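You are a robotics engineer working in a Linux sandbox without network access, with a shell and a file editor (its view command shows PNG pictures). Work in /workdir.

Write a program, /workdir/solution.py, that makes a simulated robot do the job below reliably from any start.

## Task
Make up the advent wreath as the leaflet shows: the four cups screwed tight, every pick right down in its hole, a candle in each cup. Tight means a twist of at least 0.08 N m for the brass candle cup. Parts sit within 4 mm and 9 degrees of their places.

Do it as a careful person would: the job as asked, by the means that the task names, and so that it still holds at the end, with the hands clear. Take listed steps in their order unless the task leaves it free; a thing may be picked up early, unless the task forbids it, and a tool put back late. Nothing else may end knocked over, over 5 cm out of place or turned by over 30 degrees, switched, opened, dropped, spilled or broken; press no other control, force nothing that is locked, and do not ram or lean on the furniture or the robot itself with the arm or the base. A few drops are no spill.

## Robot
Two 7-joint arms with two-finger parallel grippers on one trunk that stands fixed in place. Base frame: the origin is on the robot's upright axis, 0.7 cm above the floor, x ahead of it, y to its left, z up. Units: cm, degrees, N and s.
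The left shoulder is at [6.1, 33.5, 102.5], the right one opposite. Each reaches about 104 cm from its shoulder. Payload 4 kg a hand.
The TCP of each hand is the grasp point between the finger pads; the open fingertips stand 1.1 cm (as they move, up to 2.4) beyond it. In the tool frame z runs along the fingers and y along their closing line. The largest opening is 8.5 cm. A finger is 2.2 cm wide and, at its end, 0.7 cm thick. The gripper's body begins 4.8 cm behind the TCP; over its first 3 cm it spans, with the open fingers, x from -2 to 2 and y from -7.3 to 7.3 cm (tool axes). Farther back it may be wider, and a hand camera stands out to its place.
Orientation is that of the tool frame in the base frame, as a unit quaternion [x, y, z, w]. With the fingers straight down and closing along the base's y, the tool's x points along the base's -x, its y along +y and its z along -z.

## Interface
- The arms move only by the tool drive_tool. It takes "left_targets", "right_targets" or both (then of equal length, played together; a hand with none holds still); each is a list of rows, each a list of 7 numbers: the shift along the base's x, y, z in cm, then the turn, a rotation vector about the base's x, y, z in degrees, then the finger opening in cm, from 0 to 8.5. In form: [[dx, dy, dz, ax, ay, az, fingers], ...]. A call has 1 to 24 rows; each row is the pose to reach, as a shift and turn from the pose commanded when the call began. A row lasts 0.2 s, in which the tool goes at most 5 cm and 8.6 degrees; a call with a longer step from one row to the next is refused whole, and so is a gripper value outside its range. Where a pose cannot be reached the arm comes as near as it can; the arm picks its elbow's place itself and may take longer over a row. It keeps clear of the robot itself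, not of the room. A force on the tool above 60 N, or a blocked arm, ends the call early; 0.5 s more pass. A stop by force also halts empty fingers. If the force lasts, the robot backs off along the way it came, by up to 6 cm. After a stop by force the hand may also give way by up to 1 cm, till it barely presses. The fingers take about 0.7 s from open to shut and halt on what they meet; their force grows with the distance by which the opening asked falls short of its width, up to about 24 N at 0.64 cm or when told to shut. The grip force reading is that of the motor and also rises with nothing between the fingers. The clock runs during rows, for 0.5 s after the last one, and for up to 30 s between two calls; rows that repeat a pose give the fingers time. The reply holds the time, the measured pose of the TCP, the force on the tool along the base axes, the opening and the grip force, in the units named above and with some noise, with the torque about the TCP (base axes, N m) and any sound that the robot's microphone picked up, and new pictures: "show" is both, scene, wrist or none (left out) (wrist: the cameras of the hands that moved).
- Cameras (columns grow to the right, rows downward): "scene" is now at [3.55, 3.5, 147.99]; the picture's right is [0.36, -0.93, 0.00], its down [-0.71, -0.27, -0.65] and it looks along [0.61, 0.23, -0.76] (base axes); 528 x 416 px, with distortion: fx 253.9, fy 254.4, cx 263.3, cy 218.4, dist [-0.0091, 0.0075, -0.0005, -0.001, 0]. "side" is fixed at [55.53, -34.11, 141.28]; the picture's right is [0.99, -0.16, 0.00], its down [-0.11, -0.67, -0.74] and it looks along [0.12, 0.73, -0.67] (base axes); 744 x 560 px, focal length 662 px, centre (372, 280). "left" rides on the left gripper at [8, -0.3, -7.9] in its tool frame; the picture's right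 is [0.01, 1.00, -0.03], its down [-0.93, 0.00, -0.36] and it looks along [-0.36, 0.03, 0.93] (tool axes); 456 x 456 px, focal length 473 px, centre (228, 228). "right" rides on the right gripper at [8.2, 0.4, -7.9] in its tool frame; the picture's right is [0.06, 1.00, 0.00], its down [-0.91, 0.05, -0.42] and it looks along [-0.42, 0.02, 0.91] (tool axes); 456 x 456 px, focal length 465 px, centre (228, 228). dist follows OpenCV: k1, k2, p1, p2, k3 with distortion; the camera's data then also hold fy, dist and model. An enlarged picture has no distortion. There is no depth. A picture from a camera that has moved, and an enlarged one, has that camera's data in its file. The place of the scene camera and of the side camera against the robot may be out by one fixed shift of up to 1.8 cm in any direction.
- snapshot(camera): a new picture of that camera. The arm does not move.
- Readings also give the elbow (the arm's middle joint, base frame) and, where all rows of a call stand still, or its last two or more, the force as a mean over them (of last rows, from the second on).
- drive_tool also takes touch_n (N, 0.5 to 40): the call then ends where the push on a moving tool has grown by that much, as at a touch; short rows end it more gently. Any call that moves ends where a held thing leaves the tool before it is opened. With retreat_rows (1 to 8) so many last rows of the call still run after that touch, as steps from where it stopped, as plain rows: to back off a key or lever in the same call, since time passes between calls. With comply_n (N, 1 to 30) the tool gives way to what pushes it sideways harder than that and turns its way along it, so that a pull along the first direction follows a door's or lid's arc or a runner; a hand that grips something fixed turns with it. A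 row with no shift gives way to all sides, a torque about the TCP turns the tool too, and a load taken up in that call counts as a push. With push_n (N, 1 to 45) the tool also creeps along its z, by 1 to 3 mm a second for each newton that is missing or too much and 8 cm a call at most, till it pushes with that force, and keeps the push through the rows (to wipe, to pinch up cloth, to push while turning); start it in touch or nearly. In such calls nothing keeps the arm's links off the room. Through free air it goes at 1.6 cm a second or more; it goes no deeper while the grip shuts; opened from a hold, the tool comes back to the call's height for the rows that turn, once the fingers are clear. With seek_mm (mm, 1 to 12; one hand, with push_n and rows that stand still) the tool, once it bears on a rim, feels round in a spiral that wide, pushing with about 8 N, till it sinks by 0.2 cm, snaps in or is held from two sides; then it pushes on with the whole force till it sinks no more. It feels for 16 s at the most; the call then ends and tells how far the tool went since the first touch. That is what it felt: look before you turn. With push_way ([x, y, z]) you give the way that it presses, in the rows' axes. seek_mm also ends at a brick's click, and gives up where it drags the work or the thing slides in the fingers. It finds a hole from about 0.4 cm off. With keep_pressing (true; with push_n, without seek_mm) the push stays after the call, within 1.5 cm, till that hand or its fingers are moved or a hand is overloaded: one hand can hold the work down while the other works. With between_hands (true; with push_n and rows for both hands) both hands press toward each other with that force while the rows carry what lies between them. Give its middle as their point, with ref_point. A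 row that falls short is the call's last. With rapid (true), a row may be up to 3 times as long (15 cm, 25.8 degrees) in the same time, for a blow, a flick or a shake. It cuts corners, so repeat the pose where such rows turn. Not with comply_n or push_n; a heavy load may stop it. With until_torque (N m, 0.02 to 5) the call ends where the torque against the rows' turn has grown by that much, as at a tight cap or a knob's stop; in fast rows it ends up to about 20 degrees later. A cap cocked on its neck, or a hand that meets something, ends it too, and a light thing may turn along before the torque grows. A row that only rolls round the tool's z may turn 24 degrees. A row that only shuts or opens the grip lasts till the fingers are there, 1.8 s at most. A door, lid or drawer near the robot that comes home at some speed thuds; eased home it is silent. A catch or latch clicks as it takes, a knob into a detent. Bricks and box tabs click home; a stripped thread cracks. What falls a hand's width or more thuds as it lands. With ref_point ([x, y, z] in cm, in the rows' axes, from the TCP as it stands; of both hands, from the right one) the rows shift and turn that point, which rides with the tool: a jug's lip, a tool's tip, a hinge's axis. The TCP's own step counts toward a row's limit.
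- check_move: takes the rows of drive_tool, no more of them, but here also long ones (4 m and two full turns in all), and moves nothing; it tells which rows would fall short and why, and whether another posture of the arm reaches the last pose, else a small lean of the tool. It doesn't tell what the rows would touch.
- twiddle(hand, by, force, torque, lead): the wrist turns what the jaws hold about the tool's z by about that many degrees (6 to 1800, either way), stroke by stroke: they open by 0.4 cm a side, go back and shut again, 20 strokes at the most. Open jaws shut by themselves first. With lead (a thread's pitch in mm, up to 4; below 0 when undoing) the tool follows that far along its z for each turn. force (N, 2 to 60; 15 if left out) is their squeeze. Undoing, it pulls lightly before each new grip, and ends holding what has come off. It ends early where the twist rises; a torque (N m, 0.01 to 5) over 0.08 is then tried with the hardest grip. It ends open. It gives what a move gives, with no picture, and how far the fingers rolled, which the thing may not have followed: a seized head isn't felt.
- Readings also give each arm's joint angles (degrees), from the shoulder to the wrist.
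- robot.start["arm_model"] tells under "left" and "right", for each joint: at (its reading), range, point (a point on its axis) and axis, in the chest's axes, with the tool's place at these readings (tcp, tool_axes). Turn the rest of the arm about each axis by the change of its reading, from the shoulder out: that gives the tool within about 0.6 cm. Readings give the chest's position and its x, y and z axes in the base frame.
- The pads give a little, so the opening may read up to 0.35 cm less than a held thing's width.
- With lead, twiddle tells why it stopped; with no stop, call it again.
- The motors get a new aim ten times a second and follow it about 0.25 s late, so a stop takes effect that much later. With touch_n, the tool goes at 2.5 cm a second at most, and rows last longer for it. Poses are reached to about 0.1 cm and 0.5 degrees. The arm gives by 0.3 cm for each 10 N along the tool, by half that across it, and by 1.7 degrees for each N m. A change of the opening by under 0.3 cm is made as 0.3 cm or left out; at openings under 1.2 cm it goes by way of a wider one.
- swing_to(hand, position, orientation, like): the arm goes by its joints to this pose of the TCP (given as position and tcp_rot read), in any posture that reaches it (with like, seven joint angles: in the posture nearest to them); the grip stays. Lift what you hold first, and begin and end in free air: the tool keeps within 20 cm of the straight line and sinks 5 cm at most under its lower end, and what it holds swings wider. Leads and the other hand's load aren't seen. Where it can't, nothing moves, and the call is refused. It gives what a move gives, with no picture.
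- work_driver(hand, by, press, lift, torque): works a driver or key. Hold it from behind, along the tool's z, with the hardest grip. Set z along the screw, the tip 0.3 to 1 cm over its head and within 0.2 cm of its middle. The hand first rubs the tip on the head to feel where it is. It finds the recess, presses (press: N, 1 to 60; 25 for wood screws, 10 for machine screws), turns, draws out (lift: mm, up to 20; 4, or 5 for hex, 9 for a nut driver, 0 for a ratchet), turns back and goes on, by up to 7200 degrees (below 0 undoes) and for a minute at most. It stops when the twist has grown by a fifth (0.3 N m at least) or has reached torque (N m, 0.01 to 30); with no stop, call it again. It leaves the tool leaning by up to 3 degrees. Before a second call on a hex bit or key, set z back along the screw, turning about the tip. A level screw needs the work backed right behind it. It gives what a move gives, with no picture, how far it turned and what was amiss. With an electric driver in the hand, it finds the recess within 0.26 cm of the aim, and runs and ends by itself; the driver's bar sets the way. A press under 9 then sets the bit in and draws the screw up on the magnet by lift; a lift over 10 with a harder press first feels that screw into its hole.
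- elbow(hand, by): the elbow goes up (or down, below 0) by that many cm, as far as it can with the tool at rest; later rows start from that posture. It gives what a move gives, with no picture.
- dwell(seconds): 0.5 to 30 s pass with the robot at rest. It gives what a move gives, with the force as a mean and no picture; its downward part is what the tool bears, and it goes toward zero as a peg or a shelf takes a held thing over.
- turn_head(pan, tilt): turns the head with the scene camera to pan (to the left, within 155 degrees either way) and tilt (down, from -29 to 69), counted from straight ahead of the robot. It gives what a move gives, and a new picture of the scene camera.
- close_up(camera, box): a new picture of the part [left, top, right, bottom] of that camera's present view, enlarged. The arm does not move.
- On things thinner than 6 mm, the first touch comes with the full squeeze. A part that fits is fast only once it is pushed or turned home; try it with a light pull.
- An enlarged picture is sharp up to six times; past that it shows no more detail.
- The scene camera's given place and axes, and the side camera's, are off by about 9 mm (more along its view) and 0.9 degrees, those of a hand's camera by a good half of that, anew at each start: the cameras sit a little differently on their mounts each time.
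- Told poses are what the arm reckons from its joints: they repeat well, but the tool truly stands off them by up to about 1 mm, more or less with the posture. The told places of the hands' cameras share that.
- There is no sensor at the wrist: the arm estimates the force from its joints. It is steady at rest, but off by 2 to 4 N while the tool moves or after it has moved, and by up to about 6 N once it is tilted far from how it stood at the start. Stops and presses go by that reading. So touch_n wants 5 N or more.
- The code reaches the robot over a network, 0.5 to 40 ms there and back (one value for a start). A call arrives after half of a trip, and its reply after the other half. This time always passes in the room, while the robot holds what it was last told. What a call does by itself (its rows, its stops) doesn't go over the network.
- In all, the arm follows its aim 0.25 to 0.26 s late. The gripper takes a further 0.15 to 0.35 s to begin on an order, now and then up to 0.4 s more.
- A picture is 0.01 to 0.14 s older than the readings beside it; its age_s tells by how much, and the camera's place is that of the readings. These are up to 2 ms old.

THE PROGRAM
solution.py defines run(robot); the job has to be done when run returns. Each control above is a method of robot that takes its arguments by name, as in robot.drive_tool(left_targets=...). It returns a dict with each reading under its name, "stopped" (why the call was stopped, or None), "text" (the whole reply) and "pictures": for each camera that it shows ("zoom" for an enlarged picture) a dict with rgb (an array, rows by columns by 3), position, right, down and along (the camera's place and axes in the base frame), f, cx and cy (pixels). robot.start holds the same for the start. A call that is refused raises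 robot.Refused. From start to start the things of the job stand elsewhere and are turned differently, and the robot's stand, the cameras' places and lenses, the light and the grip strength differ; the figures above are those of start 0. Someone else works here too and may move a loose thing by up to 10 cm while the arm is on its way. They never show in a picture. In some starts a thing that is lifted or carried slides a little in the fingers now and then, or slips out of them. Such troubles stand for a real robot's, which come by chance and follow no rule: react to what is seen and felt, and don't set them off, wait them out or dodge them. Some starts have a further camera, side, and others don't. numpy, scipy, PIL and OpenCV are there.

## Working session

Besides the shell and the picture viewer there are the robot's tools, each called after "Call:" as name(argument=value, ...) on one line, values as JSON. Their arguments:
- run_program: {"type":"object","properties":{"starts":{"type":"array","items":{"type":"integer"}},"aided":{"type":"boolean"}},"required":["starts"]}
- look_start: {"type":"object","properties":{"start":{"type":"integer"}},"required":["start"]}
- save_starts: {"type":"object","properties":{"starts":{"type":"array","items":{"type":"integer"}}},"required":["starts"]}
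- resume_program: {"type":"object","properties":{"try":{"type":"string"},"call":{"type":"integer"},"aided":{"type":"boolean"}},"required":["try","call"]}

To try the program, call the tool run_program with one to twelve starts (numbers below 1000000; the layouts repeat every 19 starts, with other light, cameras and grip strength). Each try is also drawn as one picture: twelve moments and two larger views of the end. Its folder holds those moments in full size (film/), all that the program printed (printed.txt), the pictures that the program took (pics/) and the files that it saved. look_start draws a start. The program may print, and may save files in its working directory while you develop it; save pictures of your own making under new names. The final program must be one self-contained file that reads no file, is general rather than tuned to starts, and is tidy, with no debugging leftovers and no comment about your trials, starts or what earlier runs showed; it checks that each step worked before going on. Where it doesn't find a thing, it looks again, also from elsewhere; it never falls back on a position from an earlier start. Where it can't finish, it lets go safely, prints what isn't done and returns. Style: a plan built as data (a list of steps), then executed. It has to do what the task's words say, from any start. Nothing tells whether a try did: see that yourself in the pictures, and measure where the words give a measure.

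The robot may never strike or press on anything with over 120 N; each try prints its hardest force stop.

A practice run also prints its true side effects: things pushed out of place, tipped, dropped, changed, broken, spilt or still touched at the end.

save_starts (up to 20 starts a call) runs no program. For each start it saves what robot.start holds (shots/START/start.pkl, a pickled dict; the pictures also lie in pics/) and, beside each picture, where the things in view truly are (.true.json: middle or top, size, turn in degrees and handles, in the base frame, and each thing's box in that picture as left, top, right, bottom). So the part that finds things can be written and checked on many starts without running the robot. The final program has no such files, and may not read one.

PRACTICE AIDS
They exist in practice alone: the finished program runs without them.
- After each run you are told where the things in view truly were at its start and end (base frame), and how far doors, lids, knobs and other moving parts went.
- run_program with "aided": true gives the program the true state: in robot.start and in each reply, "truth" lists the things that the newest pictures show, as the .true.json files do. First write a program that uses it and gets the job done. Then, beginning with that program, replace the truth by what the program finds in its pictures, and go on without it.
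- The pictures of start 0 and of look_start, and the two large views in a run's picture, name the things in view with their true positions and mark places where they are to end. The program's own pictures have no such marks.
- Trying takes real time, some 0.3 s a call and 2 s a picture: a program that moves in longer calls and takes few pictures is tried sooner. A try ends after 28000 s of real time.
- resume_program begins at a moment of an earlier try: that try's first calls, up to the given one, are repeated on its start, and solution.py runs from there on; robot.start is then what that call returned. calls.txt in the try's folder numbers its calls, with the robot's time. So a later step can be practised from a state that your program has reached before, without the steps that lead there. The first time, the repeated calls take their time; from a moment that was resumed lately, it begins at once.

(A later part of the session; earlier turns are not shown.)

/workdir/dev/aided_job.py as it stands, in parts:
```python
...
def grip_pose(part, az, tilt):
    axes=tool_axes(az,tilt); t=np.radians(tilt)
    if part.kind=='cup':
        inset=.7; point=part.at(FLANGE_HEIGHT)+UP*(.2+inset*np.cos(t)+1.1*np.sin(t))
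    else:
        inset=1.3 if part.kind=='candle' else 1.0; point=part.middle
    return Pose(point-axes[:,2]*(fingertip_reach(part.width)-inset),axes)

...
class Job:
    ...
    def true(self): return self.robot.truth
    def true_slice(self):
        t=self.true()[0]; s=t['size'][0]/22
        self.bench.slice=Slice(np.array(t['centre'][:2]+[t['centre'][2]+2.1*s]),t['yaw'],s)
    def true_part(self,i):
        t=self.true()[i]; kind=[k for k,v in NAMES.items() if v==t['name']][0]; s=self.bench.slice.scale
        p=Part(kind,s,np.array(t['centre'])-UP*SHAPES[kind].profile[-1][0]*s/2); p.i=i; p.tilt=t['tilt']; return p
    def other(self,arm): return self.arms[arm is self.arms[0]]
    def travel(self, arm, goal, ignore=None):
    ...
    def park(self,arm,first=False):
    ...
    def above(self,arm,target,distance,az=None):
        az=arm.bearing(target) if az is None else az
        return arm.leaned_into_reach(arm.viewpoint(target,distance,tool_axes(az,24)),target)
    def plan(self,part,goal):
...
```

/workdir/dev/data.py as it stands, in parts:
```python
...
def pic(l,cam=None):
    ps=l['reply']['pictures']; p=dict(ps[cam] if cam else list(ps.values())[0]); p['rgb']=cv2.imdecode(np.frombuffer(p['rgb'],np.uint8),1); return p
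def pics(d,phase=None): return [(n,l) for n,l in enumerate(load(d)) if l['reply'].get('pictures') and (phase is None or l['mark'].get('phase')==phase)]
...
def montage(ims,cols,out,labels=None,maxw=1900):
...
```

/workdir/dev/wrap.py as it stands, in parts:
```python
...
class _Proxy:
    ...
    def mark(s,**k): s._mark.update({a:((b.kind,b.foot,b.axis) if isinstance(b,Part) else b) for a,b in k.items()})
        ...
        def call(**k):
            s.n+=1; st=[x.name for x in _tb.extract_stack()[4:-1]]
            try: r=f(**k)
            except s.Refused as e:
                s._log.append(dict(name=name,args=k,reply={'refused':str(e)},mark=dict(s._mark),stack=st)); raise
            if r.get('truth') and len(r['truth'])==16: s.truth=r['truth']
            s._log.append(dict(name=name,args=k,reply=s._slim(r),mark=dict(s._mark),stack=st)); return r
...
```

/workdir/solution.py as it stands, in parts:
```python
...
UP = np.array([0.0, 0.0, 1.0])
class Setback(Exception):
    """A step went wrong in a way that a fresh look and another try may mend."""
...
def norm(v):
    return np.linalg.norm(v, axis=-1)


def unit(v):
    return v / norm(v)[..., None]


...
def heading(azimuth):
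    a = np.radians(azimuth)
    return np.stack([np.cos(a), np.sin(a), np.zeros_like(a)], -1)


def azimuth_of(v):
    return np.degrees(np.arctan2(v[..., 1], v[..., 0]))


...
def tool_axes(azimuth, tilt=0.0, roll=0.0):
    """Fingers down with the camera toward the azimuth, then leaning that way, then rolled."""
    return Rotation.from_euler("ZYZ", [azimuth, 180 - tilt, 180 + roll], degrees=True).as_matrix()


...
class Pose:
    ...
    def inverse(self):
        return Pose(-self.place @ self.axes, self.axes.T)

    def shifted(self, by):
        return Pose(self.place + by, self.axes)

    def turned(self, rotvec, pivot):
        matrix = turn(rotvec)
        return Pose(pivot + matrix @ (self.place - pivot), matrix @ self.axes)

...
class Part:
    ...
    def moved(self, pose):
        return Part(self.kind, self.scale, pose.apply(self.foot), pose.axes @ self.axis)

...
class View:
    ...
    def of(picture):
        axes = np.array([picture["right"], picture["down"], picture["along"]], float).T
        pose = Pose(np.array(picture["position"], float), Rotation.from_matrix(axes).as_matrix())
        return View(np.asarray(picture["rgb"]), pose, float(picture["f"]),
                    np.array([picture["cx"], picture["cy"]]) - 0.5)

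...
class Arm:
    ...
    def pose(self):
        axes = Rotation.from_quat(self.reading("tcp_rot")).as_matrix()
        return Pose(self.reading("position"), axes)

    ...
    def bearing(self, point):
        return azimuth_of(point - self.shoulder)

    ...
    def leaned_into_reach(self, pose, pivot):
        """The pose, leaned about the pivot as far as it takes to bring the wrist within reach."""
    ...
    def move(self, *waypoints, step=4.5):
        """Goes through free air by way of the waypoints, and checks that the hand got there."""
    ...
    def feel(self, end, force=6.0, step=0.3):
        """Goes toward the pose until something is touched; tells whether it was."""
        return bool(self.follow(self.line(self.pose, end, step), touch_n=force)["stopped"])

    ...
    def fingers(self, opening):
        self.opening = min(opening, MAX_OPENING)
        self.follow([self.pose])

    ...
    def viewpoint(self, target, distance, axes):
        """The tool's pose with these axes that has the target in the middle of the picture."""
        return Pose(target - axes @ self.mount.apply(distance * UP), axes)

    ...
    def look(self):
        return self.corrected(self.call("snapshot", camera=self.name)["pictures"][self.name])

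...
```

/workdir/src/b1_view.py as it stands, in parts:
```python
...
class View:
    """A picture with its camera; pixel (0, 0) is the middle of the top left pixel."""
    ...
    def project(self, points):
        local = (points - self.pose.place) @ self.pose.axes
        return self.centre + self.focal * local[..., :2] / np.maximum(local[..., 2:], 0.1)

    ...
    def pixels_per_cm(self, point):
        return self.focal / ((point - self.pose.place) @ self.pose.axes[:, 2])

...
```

```bash
cd /workdir && cat > dev/drop_job.py <<'E'
class DropJob(Job):
    def drop(self,i,rng):
        self.true_slice(); part=self.true_part(i)
        self.bench.loose=[self.true_part(j) for j in range(1,16) if j!=i]+[part]
        if part.tilt>10: return
        goal=Part(part.kind,part.scale,self.bench.slice.centre+UP*2)
        cost,arm,tilt,az0,az1,c0,c1=self.plan(part,goal); self.park(self.other(arm))
        self.robot.mark(part=i,arm=arm.name,phase='approach')
        grip=grip_pose(part,az0,tilt); arm.opening=part.width+1.6
        self.travel(arm,grip.shifted(4.5*UP),part); self.robot.mark(phase='pre'); arm.look()
        if arm.feel(grip,8,.5): raise Setback('touched')
        arm.fingers(0); arm.load=part.moved(arm.pose.inverse()); self.bench.loose.remove(part)
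        arm.move(arm.pose.shifted(7.5*UP))
        way=(goal.foot-part.foot)*[1,1,0]
        arm.move(arm.pose.shifted(unit(way)*rng.uniform(2,min(12,norm(way)))))
        if part.kind=='cup':
            arm.move(arm.pose.turned(np.cross(heading(arm.bearing(part.foot)),UP)*rng.uniform(25,45),arm.pose.place))
        arm.load=None; arm.opening=8.5
        arm.move(arm.pose.shifted(unit(way)*2.5),step=.4)
        arm.call('dwell',seconds=3); arm.look()
        t=self.true()[i]; p=np.array(t['centre']); print(i,part.kind,p-self.bench.slice.centre,t['tilt'],t['yaw'])
        if p[2]<70: return
        self.bench.loose=[self.true_part(j) for j in range(1,16)]
        self.robot.mark(phase='dropped'); az=arm.bearing(p)
        for dist,tl,da in ((20,10,0),(20,45,0)):
            self.travel(arm,arm.leaned_into_reach(arm.viewpoint(p,dist,tool_axes(az+da,tl)),p)); arm.look()
    def main(self):
        self.true_slice(); b=self.bench
        b.loose=[self.true_part(i) for i in range(1,16)]
        mean=lambda k:np.mean([p.foot for p in b.loose if p.kind==k],0)
        back=unit(np.cross(mean('candle')-mean('boxwood'),UP)); back[2]=0
        b.leaflet=((mean('candle')+mean('boxwood'))/2+back*19,back)
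        rng=np.random.default_rng(int(b.slice.centre[0]*100))
        for arm in self.arms: self.park(arm,True)
        C=b.slice.centre
        for arm in self.arms:
            az=arm.bearing(C)
            for da,tilt,roll,dist,off in [(0,24,0,42,0),(0,24,70,30,3),(0,24,-70,30,3),(0,50,0,26,0),(40,30,0,23,0),(-40,30,0,23,0)]:
                T=C+off*heading(az+roll)
                self.travel(arm,arm.leaned_into_reach(arm.viewpoint(T,dist,tool_axes(az+da,tilt,roll)),T)); self.robot.mark(phase='cal',arm=arm.name); arm.look()
            self.park(arm)
        idx=lambda k:[p.i for p in sorted(b.loose,key=lambda p:p.foot[0]) if p.kind==k]
        for i in idx('cup')+idx('ball')+idx('cone')+idx('candle')[:2]+idx('boxwood')[::2]:
            try: self.drop(i,rng)
            except (Setback,self.robot.Refused,ValueError) as e:
                print('SETBACK',e)
                for arm in self.arms:
                    if arm.parked: continue
                    try: arm.load=None; arm.fingers(arm.width+1); arm.move(arm.leaned_into_reach(arm.pose.shifted(8*UP),arm.pose.place+8*UP)); self.park(arm,True)
                    except (Setback,self.robot.Refused) as e: print('  again',e)
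        for arm in self.arms:
            self.park(self.other(arm)); arm.opening=8.5
            for a in (70,125,180):
                self.travel(arm,self.above(arm,C+20*heading(azimuth_of(back)+arm.side*a),40)); self.robot.mark(phase='survey',arm=arm.name); arm.look()
def run(robot):
    DropJob(robot).main()
E
cat > build.sh <<'E'
#!/bin/bash
# usage: build.sh [extra files]
cd /workdir; for f in src/*.py "$@"; do cat $f; echo; done | sed -e :a -e '/^\n*$/{$d;N;ba' -e '}' > solution.py; python3 -m py_compile solution.py && wc -l solution.py
E
chmod +x build.sh; ./build.sh dev/aided_job.py dev/drop_job.py dev/wrap.py
```

```text
874 solution.py
```

Call:
run_program(starts=[19,22,24,29,31], aided=true)

```text
start 19: the program ran to its end; ended at 323 s after 189 calls; force stops 0; side effects: aw cup1 on the floor; aw candle0 was dropped, not set down; picture: runs/012_start19/film.png
truly, at the start (base frame, cm): large birch slice middle [66.1, 21.5, 75.9], turned -65.0 degrees; tall red candle middle [46.3, 43.0, 78.9], turned -130.0 degrees; tall red candle middle [52.4, 45.2, 78.9], turned 21.0 degrees; tall red candle middle [58.5, 47.5, 78.9], turned -51.0 degrees; tall red candle middle [64.6, 49.8, 78.9], turned -179.0 degrees; silver ball pick middle [54.2, 34.5, 76.4], turned -155.0 degrees; boxwood pick middle [56.9, 1.9, 76.4], turned -156.0 degrees; frosted cone pick middle [60.0, 37.3, 76.6], turned -109.0 degrees; boxwood pick middle [64.0, 2.9, 76.4], turned 159.0 degrees; silver ball pick middle [65.9, 40.2, 76.4], turned 174.0 degrees; boxwood pick middle [71.2, 3.9, 76.4], turned 157.0 degrees; frosted cone pick middle [71.7, 43.1, 76.6], turned -80.0 degrees; boxwood pick middle [78.4, 4.9, 76.4], turned 170.0 degrees; brass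 candle cup middle [45.8, 33.1, 74.7], turned -163.0 degrees; brass candle cup middle [49.7, 26.5, 74.7], turned 176.0 degrees; brass candle cup middle [52.5, 17.3, 74.7], turned -94.0 degrees
truly, at the end (base frame, cm): large birch slice middle [66.1, 21.5, 75.9], turned -65.0 degrees; tall red candle middle [49.4, 39.8, 78.4], turned -135.0 degrees; tall red candle middle [55.0, 44.7, 76.6], turned 22.0 degrees; tall red candle middle [58.4, 47.5, 78.9], turned -51.0 degrees; tall red candle middle [64.5, 49.7, 78.9], turned -179.0 degrees; silver ball pick middle [80.0, 31.6, 75.5], turned -18.0 degrees; boxwood pick middle [60.5, 10.6, 75.6], turned 84.0 degrees; frosted cone pick middle [64.6, 35.1, 75.0], turned 2.0 degrees; boxwood pick middle [64.0, 2.9, 76.4], turned 159.0 degrees; silver ball pick middle [71.8, 19.6, 79.1], turned -36.0 degrees; boxwood pick middle [65.6, 8.8, 75.6], turned 53.0 degrees; frosted cone pick middle [64.8, 45.6, 75.0], turned -13.0 degrees; boxwood pick middle [78.3, 4.9, 76.4], turned 170.0 degrees; brass candle cup middle [55.4, 30.9, 74.7], turned 71.0 degrees; brass candle cup middle [-35.9, 36.9, 0.7], turned 74.0 degrees; brass candle cup middle [65.7, 19.1, 79.4], turned -133.0 degrees
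  swing left [   1.7   29.3   36.8   77.5  -17.4   78.8 -145.2]
  swing right [ 38.9  18.   -6.   85.7   1.9  76.5 134.8]
13 cup [-10.7    9.4   -3.15] 0 71.0
SETBACK the left hand fell short (out of reach)
  swing left [-42.7  17.7 -50.7 139.  -45.3 -17.9  50. ]
14 cup [-102.     15.4   -77.15] 0 74.0
15 cup [-0.3  -2.4   1.55] 0 -133.0
5 ball [ 6.4  18.1  -3.45] 69 -49.0
9 ball [ 5.7  -1.9   1.25] 73 -36.0
7 cone [-1.5  13.6  -2.85] 119 2.0
11 cone [-1.3  24.1  -2.85] 119 -13.0
1 candle [-16.7   18.3    0.55] 0 -135.0
SETBACK the left hand fell short (out of reach)
  swing left [-89.6   3.8 -77.9 134.8   4.8   9.5   0.3]
2 candle [-11.1   23.2   -1.25] 90 22.0
SETBACK the left hand fell short (out of reach)
  swing left [-25.2   8.9  -9.7 138.4   4.9  -9.8  -1.8]
6 boxwood [ -5.6  -10.9   -2.25] 127 84.0
10 boxwood [ -0.5  -12.7   -2.25] 127 53.0
real 212.19195246696472 cpu 4.638550893
--------------------------------------------------------------------------------------------------------------------------------------------------------------------------------------------------------------------------------------------------------------------------------------------------------------------------------------------------------------------------------------------------------------------------------------------------------------------------------------------------------------------------------------------------------------------------------------------------------------------------------------------------------------------------------------------------------------------------------------------------------------------------------------------------------------------------------------------------------------------------------------------------------------------------------------------------------------------------------------------------------------------------------------------------------------------------------------------------------------------------------------------

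start 22: the program ran to its end; ended at 331 s after 192 calls; force stops 0; side effects: none; picture: runs/012_start22/film.png
truly, at the start (base frame, cm): large birch slice middle [66.4, 12.5, 76.4], turned -97.0 degrees; tall red candle middle [52.6, 37.4, 79.8], turned -5.0 degrees; tall red candle middle [59.6, 40.1, 79.8], turned 131.0 degrees; tall red candle middle [66.5, 42.8, 79.8], turned 44.0 degrees; tall red candle middle [73.5, 45.5, 79.8], turned 168.0 degrees; silver ball pick middle [54.1, 26.2, 76.8], turned 105.0 degrees; boxwood pick middle [56.6, -10.3, 76.8], turned -41.0 degrees; frosted cone pick middle [60.8, 29.4, 77.1], turned -45.0 degrees; boxwood pick middle [64.9, -10.8, 76.8], turned 92.0 degrees; silver ball pick middle [67.5, 32.6, 76.8], turned -113.0 degrees; boxwood pick middle [73.2, -11.4, 76.8], turned 143.0 degrees; frosted cone pick middle [74.2, 35.8, 77.1], turned -33.0 degrees; boxwood pick middle [81.5, -11.9, 76.8], turned 60.0 degrees; brass candle cup middle [46.8, 26.4, 75.0], turned 178.0 degrees; brass candle cup middle [49.8, 15.7, 75.0], turned -56.0 degrees; brass candle cup middle [53.1, 3.6, 75.0], turned -85.0 degrees
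truly, at the end (base frame, cm): large birch slice middle [66.4, 12.5, 76.4], turned -97.0 degrees; tall red candle middle [55.3, 32.6, 79.1], turned 2.0 degrees; tall red candle middle [61.1, 33.3, 79.1], turned 129.0 degrees; tall red candle middle [66.5, 42.8, 79.8], turned 44.0 degrees; tall red candle middle [73.4, 45.5, 79.8], turned 168.0 degrees; silver ball pick middle [74.1, 23.2, 74.5], turned -63.0 degrees; boxwood pick middle [65.4, -1.8, 75.9], turned 52.0 degrees; frosted cone pick middle [61.8, 25.0, 74.8], turned -67.0 degrees; boxwood pick middle [64.8, -10.8, 76.8], turned 92.0 degrees; silver ball pick middle [76.9, 25.4, 74.5], turned -175.0 degrees; boxwood pick middle [84.2, -4.7, 75.5], turned -125.0 degrees; frosted cone pick middle [70.0, 33.5, 77.8], turned 30.0 degrees; boxwood pick middle [81.4, -12.0, 76.8], turned 59.0 degrees; brass candle cup middle [47.8, 20.6, 75.0], turned 147.0 degrees; brass candle cup middle [61.1, 13.2, 80.3], turned -59.0 degrees; brass candle cup middle [60.1, 5.2, 80.3], turned -102.0 degrees
  swing left [119.6 -36.   79.3  91.3  35.6  95.2 140.9]
  swing right [ -0.8  19.4 -38.3  84.3  12.   80.4 142.2]
13 cup [-18.6    8.1   -3.63] 180 147.0
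SETBACK the left hand fell short (out of reach)
  swing left [ 18.3   6.6   0.7 139.2 -59.5  -0.7  58.3]
14 cup [-5.3   0.7   1.67] 0 -59.0
15 cup [-6.3  -7.3   1.67] 0 -102.0
5 ball [ 7.7  10.7  -4.13] 69 -64.0
9 ball [ 2.4  14.5  -4.13] 69 -132.0
7 cone [-4.6  12.5  -3.83] 90 -67.0
11 cone [ 3.6  21.   -0.83] 119 30.0
1 candle [-11.1   20.1    0.47] 0 2.0
2 candle [-5.3  20.8   0.47] 0 129.0
6 boxwood [ -1.   -14.3   -2.73] 127 52.0
  swing left [ -64.    45.3 -108.4  107.4   50.9   84.7  -56.7]
10 boxwood [ 17.8  -17.2   -3.13] 90 -125.0
real 223.46051716804504 cpu 4.765651931
--------------------------------------------------------------------------------------------------------------------------------------------------------------------------------------------------------------------------------------------------------------------------------------------------------------------------------------------------------------------------------------------------------------------------------------------------------------------------------------------------------------------------------------------------------------------------------------------------------------------------------------------------------------------------------------------------------------------------------------------------------------------------------------------------------------------------------------------------------------------------------------------------------------------------------------------------------------------------------------------------------------------------------------------------------------------------------------------------------------------------------------------

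start 24: the program ran to its end; ended at 369 s after 197 calls; force stops 0; side effects: aw candle0 was dropped, not set down; picture: runs/012_start24/film.png
truly, at the start (base frame, cm): large birch slice middle [69.1, -6.7, 76.5], turned -95.0 degrees; tall red candle middle [57.0, 17.5, 79.7], turned 83.0 degrees; tall red candle middle [63.4, 20.2, 79.7], turned -34.0 degrees; tall red candle middle [69.7, 22.9, 79.7], turned -122.0 degrees; tall red candle middle [76.1, 25.6, 79.7], turned -105.0 degrees; silver ball pick middle [58.7, 11.2, 77.0], turned -61.0 degrees; boxwood pick middle [57.2, -28.4, 77.0], turned 75.0 degrees; frosted cone pick middle [65.5, 12.5, 77.3], turned -47.0 degrees; boxwood pick middle [64.7, -26.7, 77.0], turned 20.0 degrees; silver ball pick middle [74.5, 9.5, 76.4], turned -139.0 degrees; boxwood pick middle [72.2, -25.0, 77.0], turned 53.0 degrees; frosted cone pick middle [79.0, 15.2, 77.3], turned -50.0 degrees; boxwood pick middle [79.7, -23.3, 77.0], turned 121.0 degrees; brass candle cup middle [51.5, 3.7, 75.3], turned -81.0 degrees; brass candle cup middle [54.8, -6.3, 75.3], turned -94.0 degrees; brass candle cup middle [52.7, -16.4, 75.3], turned 158.0 degrees
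truly, at the end (base frame, cm): large birch slice middle [69.1, -6.7, 76.5], turned -95.0 degrees; tall red candle middle [58.7, 14.2, 79.1], turned 70.0 degrees; tall red candle middle [70.3, 19.2, 74.7], turned 113.0 degrees; tall red candle middle [69.7, 22.9, 79.7], turned -122.0 degrees; tall red candle middle [76.1, 25.6, 79.7], turned -105.0 degrees; silver ball pick middle [51.3, -2.1, 74.9], turned 100.0 degrees; boxwood pick middle [56.8, -13.9, 76.1], turned -3.0 degrees; frosted cone pick middle [66.0, 1.2, 80.5], turned 14.0 degrees; boxwood pick middle [64.6, -26.7, 77.0], turned 20.0 degrees; silver ball pick middle [66.2, -12.0, 79.8], turned -164.0 degrees; boxwood pick middle [62.8, -23.0, 76.2], turned 63.0 degrees; frosted cone pick middle [77.4, 5.5, 75.6], turned -133.0 degrees; boxwood pick middle [79.6, -23.3, 77.0], turned 121.0 degrees; brass candle cup middle [61.3, 3.1, 75.4], turned -60.0 degrees; brass candle cup middle [62.3, -5.2, 80.2], turned -108.0 degrees; brass candle cup middle [61.8, -10.9, 80.5], turned 175.0 degrees
  swing left [ -9.2  30.4 -47.4  75.3  22.   83.5 143.5]
  swing right [-37.8  27.7 -72.3  81.6  26.2  89.3 147.4]
13 cup [-7.8   9.8  -3.17] 106 -60.0
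15 cup [-7.3  -4.2   1.93] 23 175.0
14 cup [-6.8   1.5   1.63] 0 -108.0
5 ball [-17.8    4.6   -3.67] 69 100.0
  swing right [-75.   26.7 -95.3 108.3  33.4  67.8 -34.8]
9 ball [-2.9  -5.3   1.23] 69 -164.0
7 cone [-3.1   7.9   1.93] 119 14.0
11 cone [ 8.3  12.2  -2.97] 119 -133.0
1 candle [-10.4   20.9    0.53] 0 70.0
  swing right [-57.3   4.8 -54.3 108.9   4.9  58.4  -3.8]
2 candle [ 1.2  25.9  -3.87] 90 113.0
6 boxwood [-12.3   -7.2   -2.47] 127 -3.0
10 boxwood [ -6.3  -16.3   -2.37] 128 63.0
  swing right [-49.6   3.8 -45.8 108.9   3.5  58.5  -2.5]
real 241.1170403957367 cpu 5.021922758
--------------------------------------------------------------------------------------------------------------------------------------------------------------------------------------------------------------------------------------------------------------------------------------------------------------------------------------------------------------------------------------------------------------------------------------------------------------------------------------------------------------------------------------------------------------------------------------------------------------------------------------------------------------------------------------------------------------------------------------------------------------------------------------------------------------------------------------------------------------------------------------------------------------------------------------------------------------------------------------------------------------------------------------------------------------------------------------------------------------------------------------------

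start 29: the program ran to its end; ended at 321 s after 189 calls; force stops 0; side effects: none; picture: runs/012_start29/film.png
truly, at the start (base frame, cm): large birch slice middle [68.9, 15.4, 76.9], turned -71.0 degrees; tall red candle middle [55.5, 37.6, 79.9], turned 17.0 degrees; tall red candle middle [62.0, 39.0, 79.9], turned -87.0 degrees; tall red candle middle [68.5, 40.4, 79.9], turned -155.0 degrees; tall red candle middle [75.1, 41.8, 79.9], turned 154.0 degrees; silver ball pick middle [51.5, 29.2, 77.3], turned -144.0 degrees; boxwood pick middle [58.6, -11.0, 77.3], turned 6.0 degrees; frosted cone pick middle [58.1, 30.4, 77.6], turned 180.0 degrees; boxwood pick middle [65.7, -8.8, 77.3], turned -174.0 degrees; silver ball pick middle [64.7, 31.6, 77.3], turned 126.0 degrees; boxwood pick middle [72.8, -6.5, 77.3], turned 107.0 degrees; frosted cone pick middle [71.2, 32.8, 77.6], turned 123.0 degrees; boxwood pick middle [79.9, -4.2, 77.3], turned -105.0 degrees; brass candle cup middle [51.0, 21.8, 75.6], turned -76.0 degrees; brass candle cup middle [50.5, 13.0, 75.6], turned -82.0 degrees; brass candle cup middle [51.5, 7.3, 75.6], turned -73.0 degrees
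truly, at the end (base frame, cm): large birch slice middle [68.9, 15.4, 76.9], turned -71.0 degrees; tall red candle middle [57.3, 37.9, 77.6], turned 5.0 degrees; tall red candle middle [68.4, 31.5, 77.4], turned 15.0 degrees; tall red candle middle [68.5, 40.4, 79.9], turned -155.0 degrees; tall red candle middle [75.0, 41.8, 79.9], turned 154.0 degrees; silver ball pick middle [65.4, 27.8, 75.2], turned 114.0 degrees; boxwood pick middle [51.3, 0.9, 76.5], turned -169.0 degrees; frosted cone pick middle [52.0, 22.8, 75.9], turned 72.0 degrees; boxwood pick middle [65.7, -8.8, 77.3], turned -174.0 degrees; silver ball pick middle [61.5, 12.8, 80.0], turned 140.0 degrees; boxwood pick middle [81.0, 6.0, 76.5], turned -79.0 degrees; frosted cone pick middle [75.1, 14.5, 80.7], turned 17.0 degrees; boxwood pick middle [79.9, -4.2, 77.3], turned -105.0 degrees; brass candle cup middle [60.9, 18.7, 80.4], turned -81.0 degrees; brass candle cup middle [55.7, 12.5, 75.6], turned -58.0 degrees; brass candle cup middle [60.2, 5.3, 75.7], turned -170.0 degrees
  swing left [  28.7   27.1   50.1   89.3  -21.3   73.6 -155.6]
  swing right [  1.1  33.1 -36.4  77.1  19.5  76.  142.3]
14 cup [-13.2  -2.9  -3.3] 0 -58.0
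13 cup [-8.   3.3  1.5] 0 -81.0
15 cup [ -8.7 -10.1  -3.2] 105 -170.0
5 ball [-3.4 11.8 -3.7] 69 97.0
9 ball [-7.4 -2.6  1.1] 69 140.0
7 cone [-16.9   7.4  -3. ] 119 72.0
SETBACK the left hand fell short (out of reach)
  swing left [-12.8   8.3 -24.4 138.5 -23.5  -4.5  27. ]
11 cone [ 6.2 -0.9  1.8] 119 17.0
1 candle [-11.5  22.5  -1.3] 90 5.0
2 candle [-0.5 16.1 -1.5] 90 15.0
6 boxwood [-17.6 -14.5  -2.4] 127 -169.0
10 boxwood [12.1 -9.4 -2.4] 127 -79.0
real 215.1590564250946 cpu 4.736346939
--------------------------------------------------------------------------------------------------------------------------------------------------------------------------------------------------------------------------------------------------------------------------------------------------------------------------------------------------------------------------------------------------------------------------------------------------------------------------------------------------------------------------------------------------------------------------------------------------------------------------------------------------------------------------------------------------------------------------------------------------------------------------------------------------------------------------------------------------------------------------------------------------------------------------------------------------------------------------------------------------------------------------------------------------------------------------------------------------------------------------------------------

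start 31: the program ran to its end; ended at 339 s after 192 calls; force stops 0; side effects: none; picture: runs/012_start31/film.png
truly, at the start (base frame, cm): large birch slice middle [70.1, -0.8, 76.6], turned -83.0 degrees; tall red candle middle [58.9, 24.5, 80.1], turned -90.0 degrees; tall red candle middle [66.5, 24.9, 80.1], turned -103.0 degrees; tall red candle middle [74.0, 25.2, 80.1], turned -165.0 degrees; tall red candle middle [81.6, 25.6, 80.1], turned 153.0 degrees; silver ball pick middle [54.4, 17.3, 77.1], turned -53.0 degrees; boxwood pick middle [55.8, -23.0, 77.1], turned -116.0 degrees; frosted cone pick middle [62.0, 17.0, 77.4], turned 153.0 degrees; boxwood pick middle [63.8, -20.2, 77.1], turned -91.0 degrees; silver ball pick middle [69.5, 16.8, 77.1], turned 133.0 degrees; boxwood pick middle [71.7, -17.4, 77.1], turned -50.0 degrees; frosted cone pick middle [77.1, 16.6, 77.4], turned 83.0 degrees; boxwood pick middle [79.7, -14.6, 77.1], turned 131.0 degrees; brass candle cup middle [53.1, 6.2, 75.2], turned 46.0 degrees; brass candle cup middle [51.6, -1.9, 75.2], turned 61.0 degrees; brass candle cup middle [54.8, -7.3, 75.2], turned -87.0 degrees
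truly, at the end (base frame, cm): large birch slice middle [70.1, -0.8, 76.6], turned -83.0 degrees; tall red candle middle [59.5, 25.6, 77.4], turned -173.0 degrees; tall red candle middle [67.7, 15.8, 82.0], turned -109.0 degrees; tall red candle middle [74.0, 25.2, 80.1], turned -165.0 degrees; tall red candle middle [81.6, 25.6, 80.1], turned 153.0 degrees; silver ball pick middle [60.5, 8.6, 74.8], turned -52.0 degrees; boxwood pick middle [58.9, -12.4, 76.2], turned 169.0 degrees; frosted cone pick middle [55.5, 20.5, 76.7], turned -171.0 degrees; boxwood pick middle [63.7, -20.1, 77.1], turned -91.0 degrees; silver ball pick middle [66.2, -4.9, 80.4], turned 169.0 degrees; boxwood pick middle [70.6, -5.8, 81.9], turned -52.0 degrees; frosted cone pick middle [73.4, 8.4, 80.5], turned 160.0 degrees; boxwood pick middle [79.6, -14.6, 77.1], turned 131.0 degrees; brass candle cup middle [57.1, 8.2, 75.4], turned 54.0 degrees; brass candle cup middle [60.5, -0.5, 80.6], turned 67.0 degrees; brass candle cup middle [62.2, -4.1, 80.7], turned -84.0 degrees
  swing left [ -3.7  16.4 -38.3  81.1  10.1  85.9 145.8]
  swing right [-34.4  18.4 -71.2  87.7  17.4  86.3 142.9]
14 cup [-9.6   0.3   1.73] 0 67.0
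13 cup [-13.     9.    -3.47] 104 54.0
15 cup [-7.9  -3.3   1.83] 5 -84.0
5 ball [-9.6   9.4  -4.07] 69 -52.0
9 ball [-3.9  -4.1   1.53] 81 169.0
7 cone [-14.6   21.3   -2.17] 22 -170.0
SETBACK the left hand fell short (out of reach)
  swing left [ -0.2   7.9 -10.5 138.2  15.   -8.2 -10.6]
11 cone [3.3  9.2  1.63] 90 160.0
1 candle [-10.6   26.4   -1.47] 90 -173.0
2 candle [-2.4  16.6   3.13] 0 -109.0
6 boxwood [-11.2  -11.6   -2.67] 127 169.0
10 boxwood [ 0.5  -5.    3.03] 2 -52.0
real 226.76757669448853 cpu 4.928879975
--------------------------------------------------------------------------------------------------------------------------------------------------------------------------------------------------------------------------------------------------------------------------------------------------------------------------------------------------------------------------------------------------------------------------------------------------------------------------------------------------------------------------------------------------------------------------------------------------------------------------------------------------------------------------------------------------------------------------------------------------------------------------------------------------------------------------------------------------------------------------------------------------------------------------------------------------------------------------------------------------------------------------------------------------------------------------------------------------------------------------------------------
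```

```bash
cd /workdir/dev && cat t_cal.py t_col.py | head -60; cat > t_show.py <<'E'
from core import *
ims=[];lab=[]
for d in sorted(glob.glob('/workdir/runs/012*')):
    for n,l in pics(d,'dropped')[::2]:
        i=l['mark']['part']; t=l['state']['truth'][i]; c=np.array(t['centre']); v=View.of(pic(l)); r=int(5.5*v.pixels_per_cm(c))
        if t['tilt']<10: continue
        ims.append(cv2.resize(cv2.getRectSubPix(v.rgb,(2*r,2*r),tuple(v.project(c))),(228,228),interpolation=cv2.INTER_CUBIC)); lab.append(f'{d.split("start")[1]} {n} {t["tilt"]:.0f}')
print(len(ims))
montage(ims,8,'../v/a.png',lab,1824)
E
python3 t_show.py
```

```text
from core import *
out={}
for d in RUNS:
    L=load(d); T=true_slice(L[0]['state']); P=pics(d,'scene'); v=View.of(pic(P[0][1]))
    warm=blurred(np.float32(v.rgb[...,0])-v.rgb[...,2],v.focal*.04)-blurred(np.float32(v.rgb[...,0])-v.rgb[...,2],v.focal*.2)
    pk=peaks(warm,v.focal*.1,4); rank=norm(pk-v.project(T.centre)).round()
    z=View.of(pic(P[1][1])); g0=spot_slice(z,z.on_level(z.size/2,80.))
    print(d[-7:],rank,None if g0 is None else g0.centre-T.centre,'s',round(T.scale,3))
    for h in ('left','right'):
        S=[]; g=g0
        for n,l in pics(d,'cal'):
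            if l['mark']['arm']!=h: continue
            v=View.of(pic(l)); r=sight_holes(v,g)
            if r: S.append((v,*r)); g,c,e=adjust(S,g)
        out[d,h]=(g,c)
        print('   ',h,[len(s[1]) for s in S],g.centre-T.centre,round(wrap(g.yaw-T.yaw,90),1),round(g.scale/T.scale,3),c.place,rotvec_of(c.axes),round(e,2))
pickle.dump({k:((g.centre,g.yaw,g.scale),(c.place,c.axes)) for k,(g,c) in out.items()},open('cal.pkl','wb'))
from core import *
D={}; rng=np.random.default_rng(0); R=[]; W={}
for d in RUNS:
    L=load(d); T=true_slice(L[-1]['state']); s=np.mean([CAL[d,h][0][2] for h in ('left','right')])
    R+=[(p.kind,norm((p.foot-T.centre)[:2])/s,(p.foot[2]-CAL[d,'left'][0][0][2])/s) for p in true_parts(L[-1]['state'],s)]
    wb={}
    for n,l in pics(d,'cal')+pics(d,'check'):
        v,h=hand_view(d,l); T=true_slice(l['state']); pts=T.centre+heading(np.arange(0,360,3.))*np.array([4,5,6,9.7])[:,None,None]*T.scale
        c=np.median(sample(v.rgb,v.project(pts))[v.shows(pts)],0); wb.setdefault(h,[]).append(c)
    for h in wb:
        c=np.array(wb[h]); W[d,h]=np.median(c[:6],0)
        if h=='left': print(d[-7:],c[:9,0].astype(int),(c[:9,0]/c[:9,1]),(c[:9,2]/c[:9,1]))
    for n,l in pics(d,'survey')+pics(d,'look')+pics(d,'check'):
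        v,h=hand_view(d,l); im=blurred(v.rgb,1)/W[d,h]; T=true_slice(l['state'])
        def add(k,m,n=30):
            if m.sum()>50: D.setdefault(k,[]).append(rng.choice(im[m>0],n))
        allm=np.zeros(im.shape[:2],np.uint8)
        for p in true_parts(l['state'],s):
            pr=p.profile; m=hull_mask(v,p.rings(16)); allm|=cv2.dilate(m,disc(25))
            if p.tilt<5 and v.shows(p.middle,40) and v.project(p.middle)[1]<280:
                pr={'cup':pr[2:],'candle':np.array([[3,1.],[9,1.]])*s}.get(p.kind,pr[2:])
                add(p.kind,cv2.erode(hull_mask(v,p.rings(16,pr)),disc(7)))
        m=hull_mask(v,T.centre+heading(np.arange(0,360,10.))*T.radius*.97); m[280:]=0
        if l['mark']['phase']=='check': add('slice',m&~allm,80)
        else:
            P=true_parts(L[0]['state'],s)
            for a,b in ((0,3),(4,10),(5,11)):
                m=hull_mask(v,np.array([q.at(2)+heading(np.arange(0,360,30.))*.6 for q in (P[a],P[b])])); m[280:]=0; add('rack',m&~allm)
            m=hull_mask(v,P[13].foot+heading(np.arange(0,360,30.))*3.5); add('table',m&~allm)
pickle.dump(W,open('wb.pkl','wb'))
for k in SHAPES: r=np.array([x[1:] for x in R if x[0]==k and x[1]<9]); print(k,np.median(r,0))
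ims=[];lab=[]
for k,v in D.items():
    v=np.vstack(v); lg=np.log(v+.03); a=lg[:,0]-lg[:,1]; b=lg[:,2]-lg[:,1]
    print(k,'r-g',np.percentile(a,[2,10,50,90,98]),'b-g',np.percentile(b,[2,10,50,90,98]),'g',np.percentile(v[:,1],[2,10,50,90,98]))
    im=np.full((400,400,3),255,np.uint8); im[::50]=im[:,::50]=200; im[200]=im[:,150]=100
    im[np.clip(200-b*100,0,399).astype(int),np.clip(150+a*100,0,399).astype(int)]=np.clip(v*[200,170,135],0,230)
    ims.append(im); lab.append(k)
montage(ims,4,'../v/a.png',lab)
39
```

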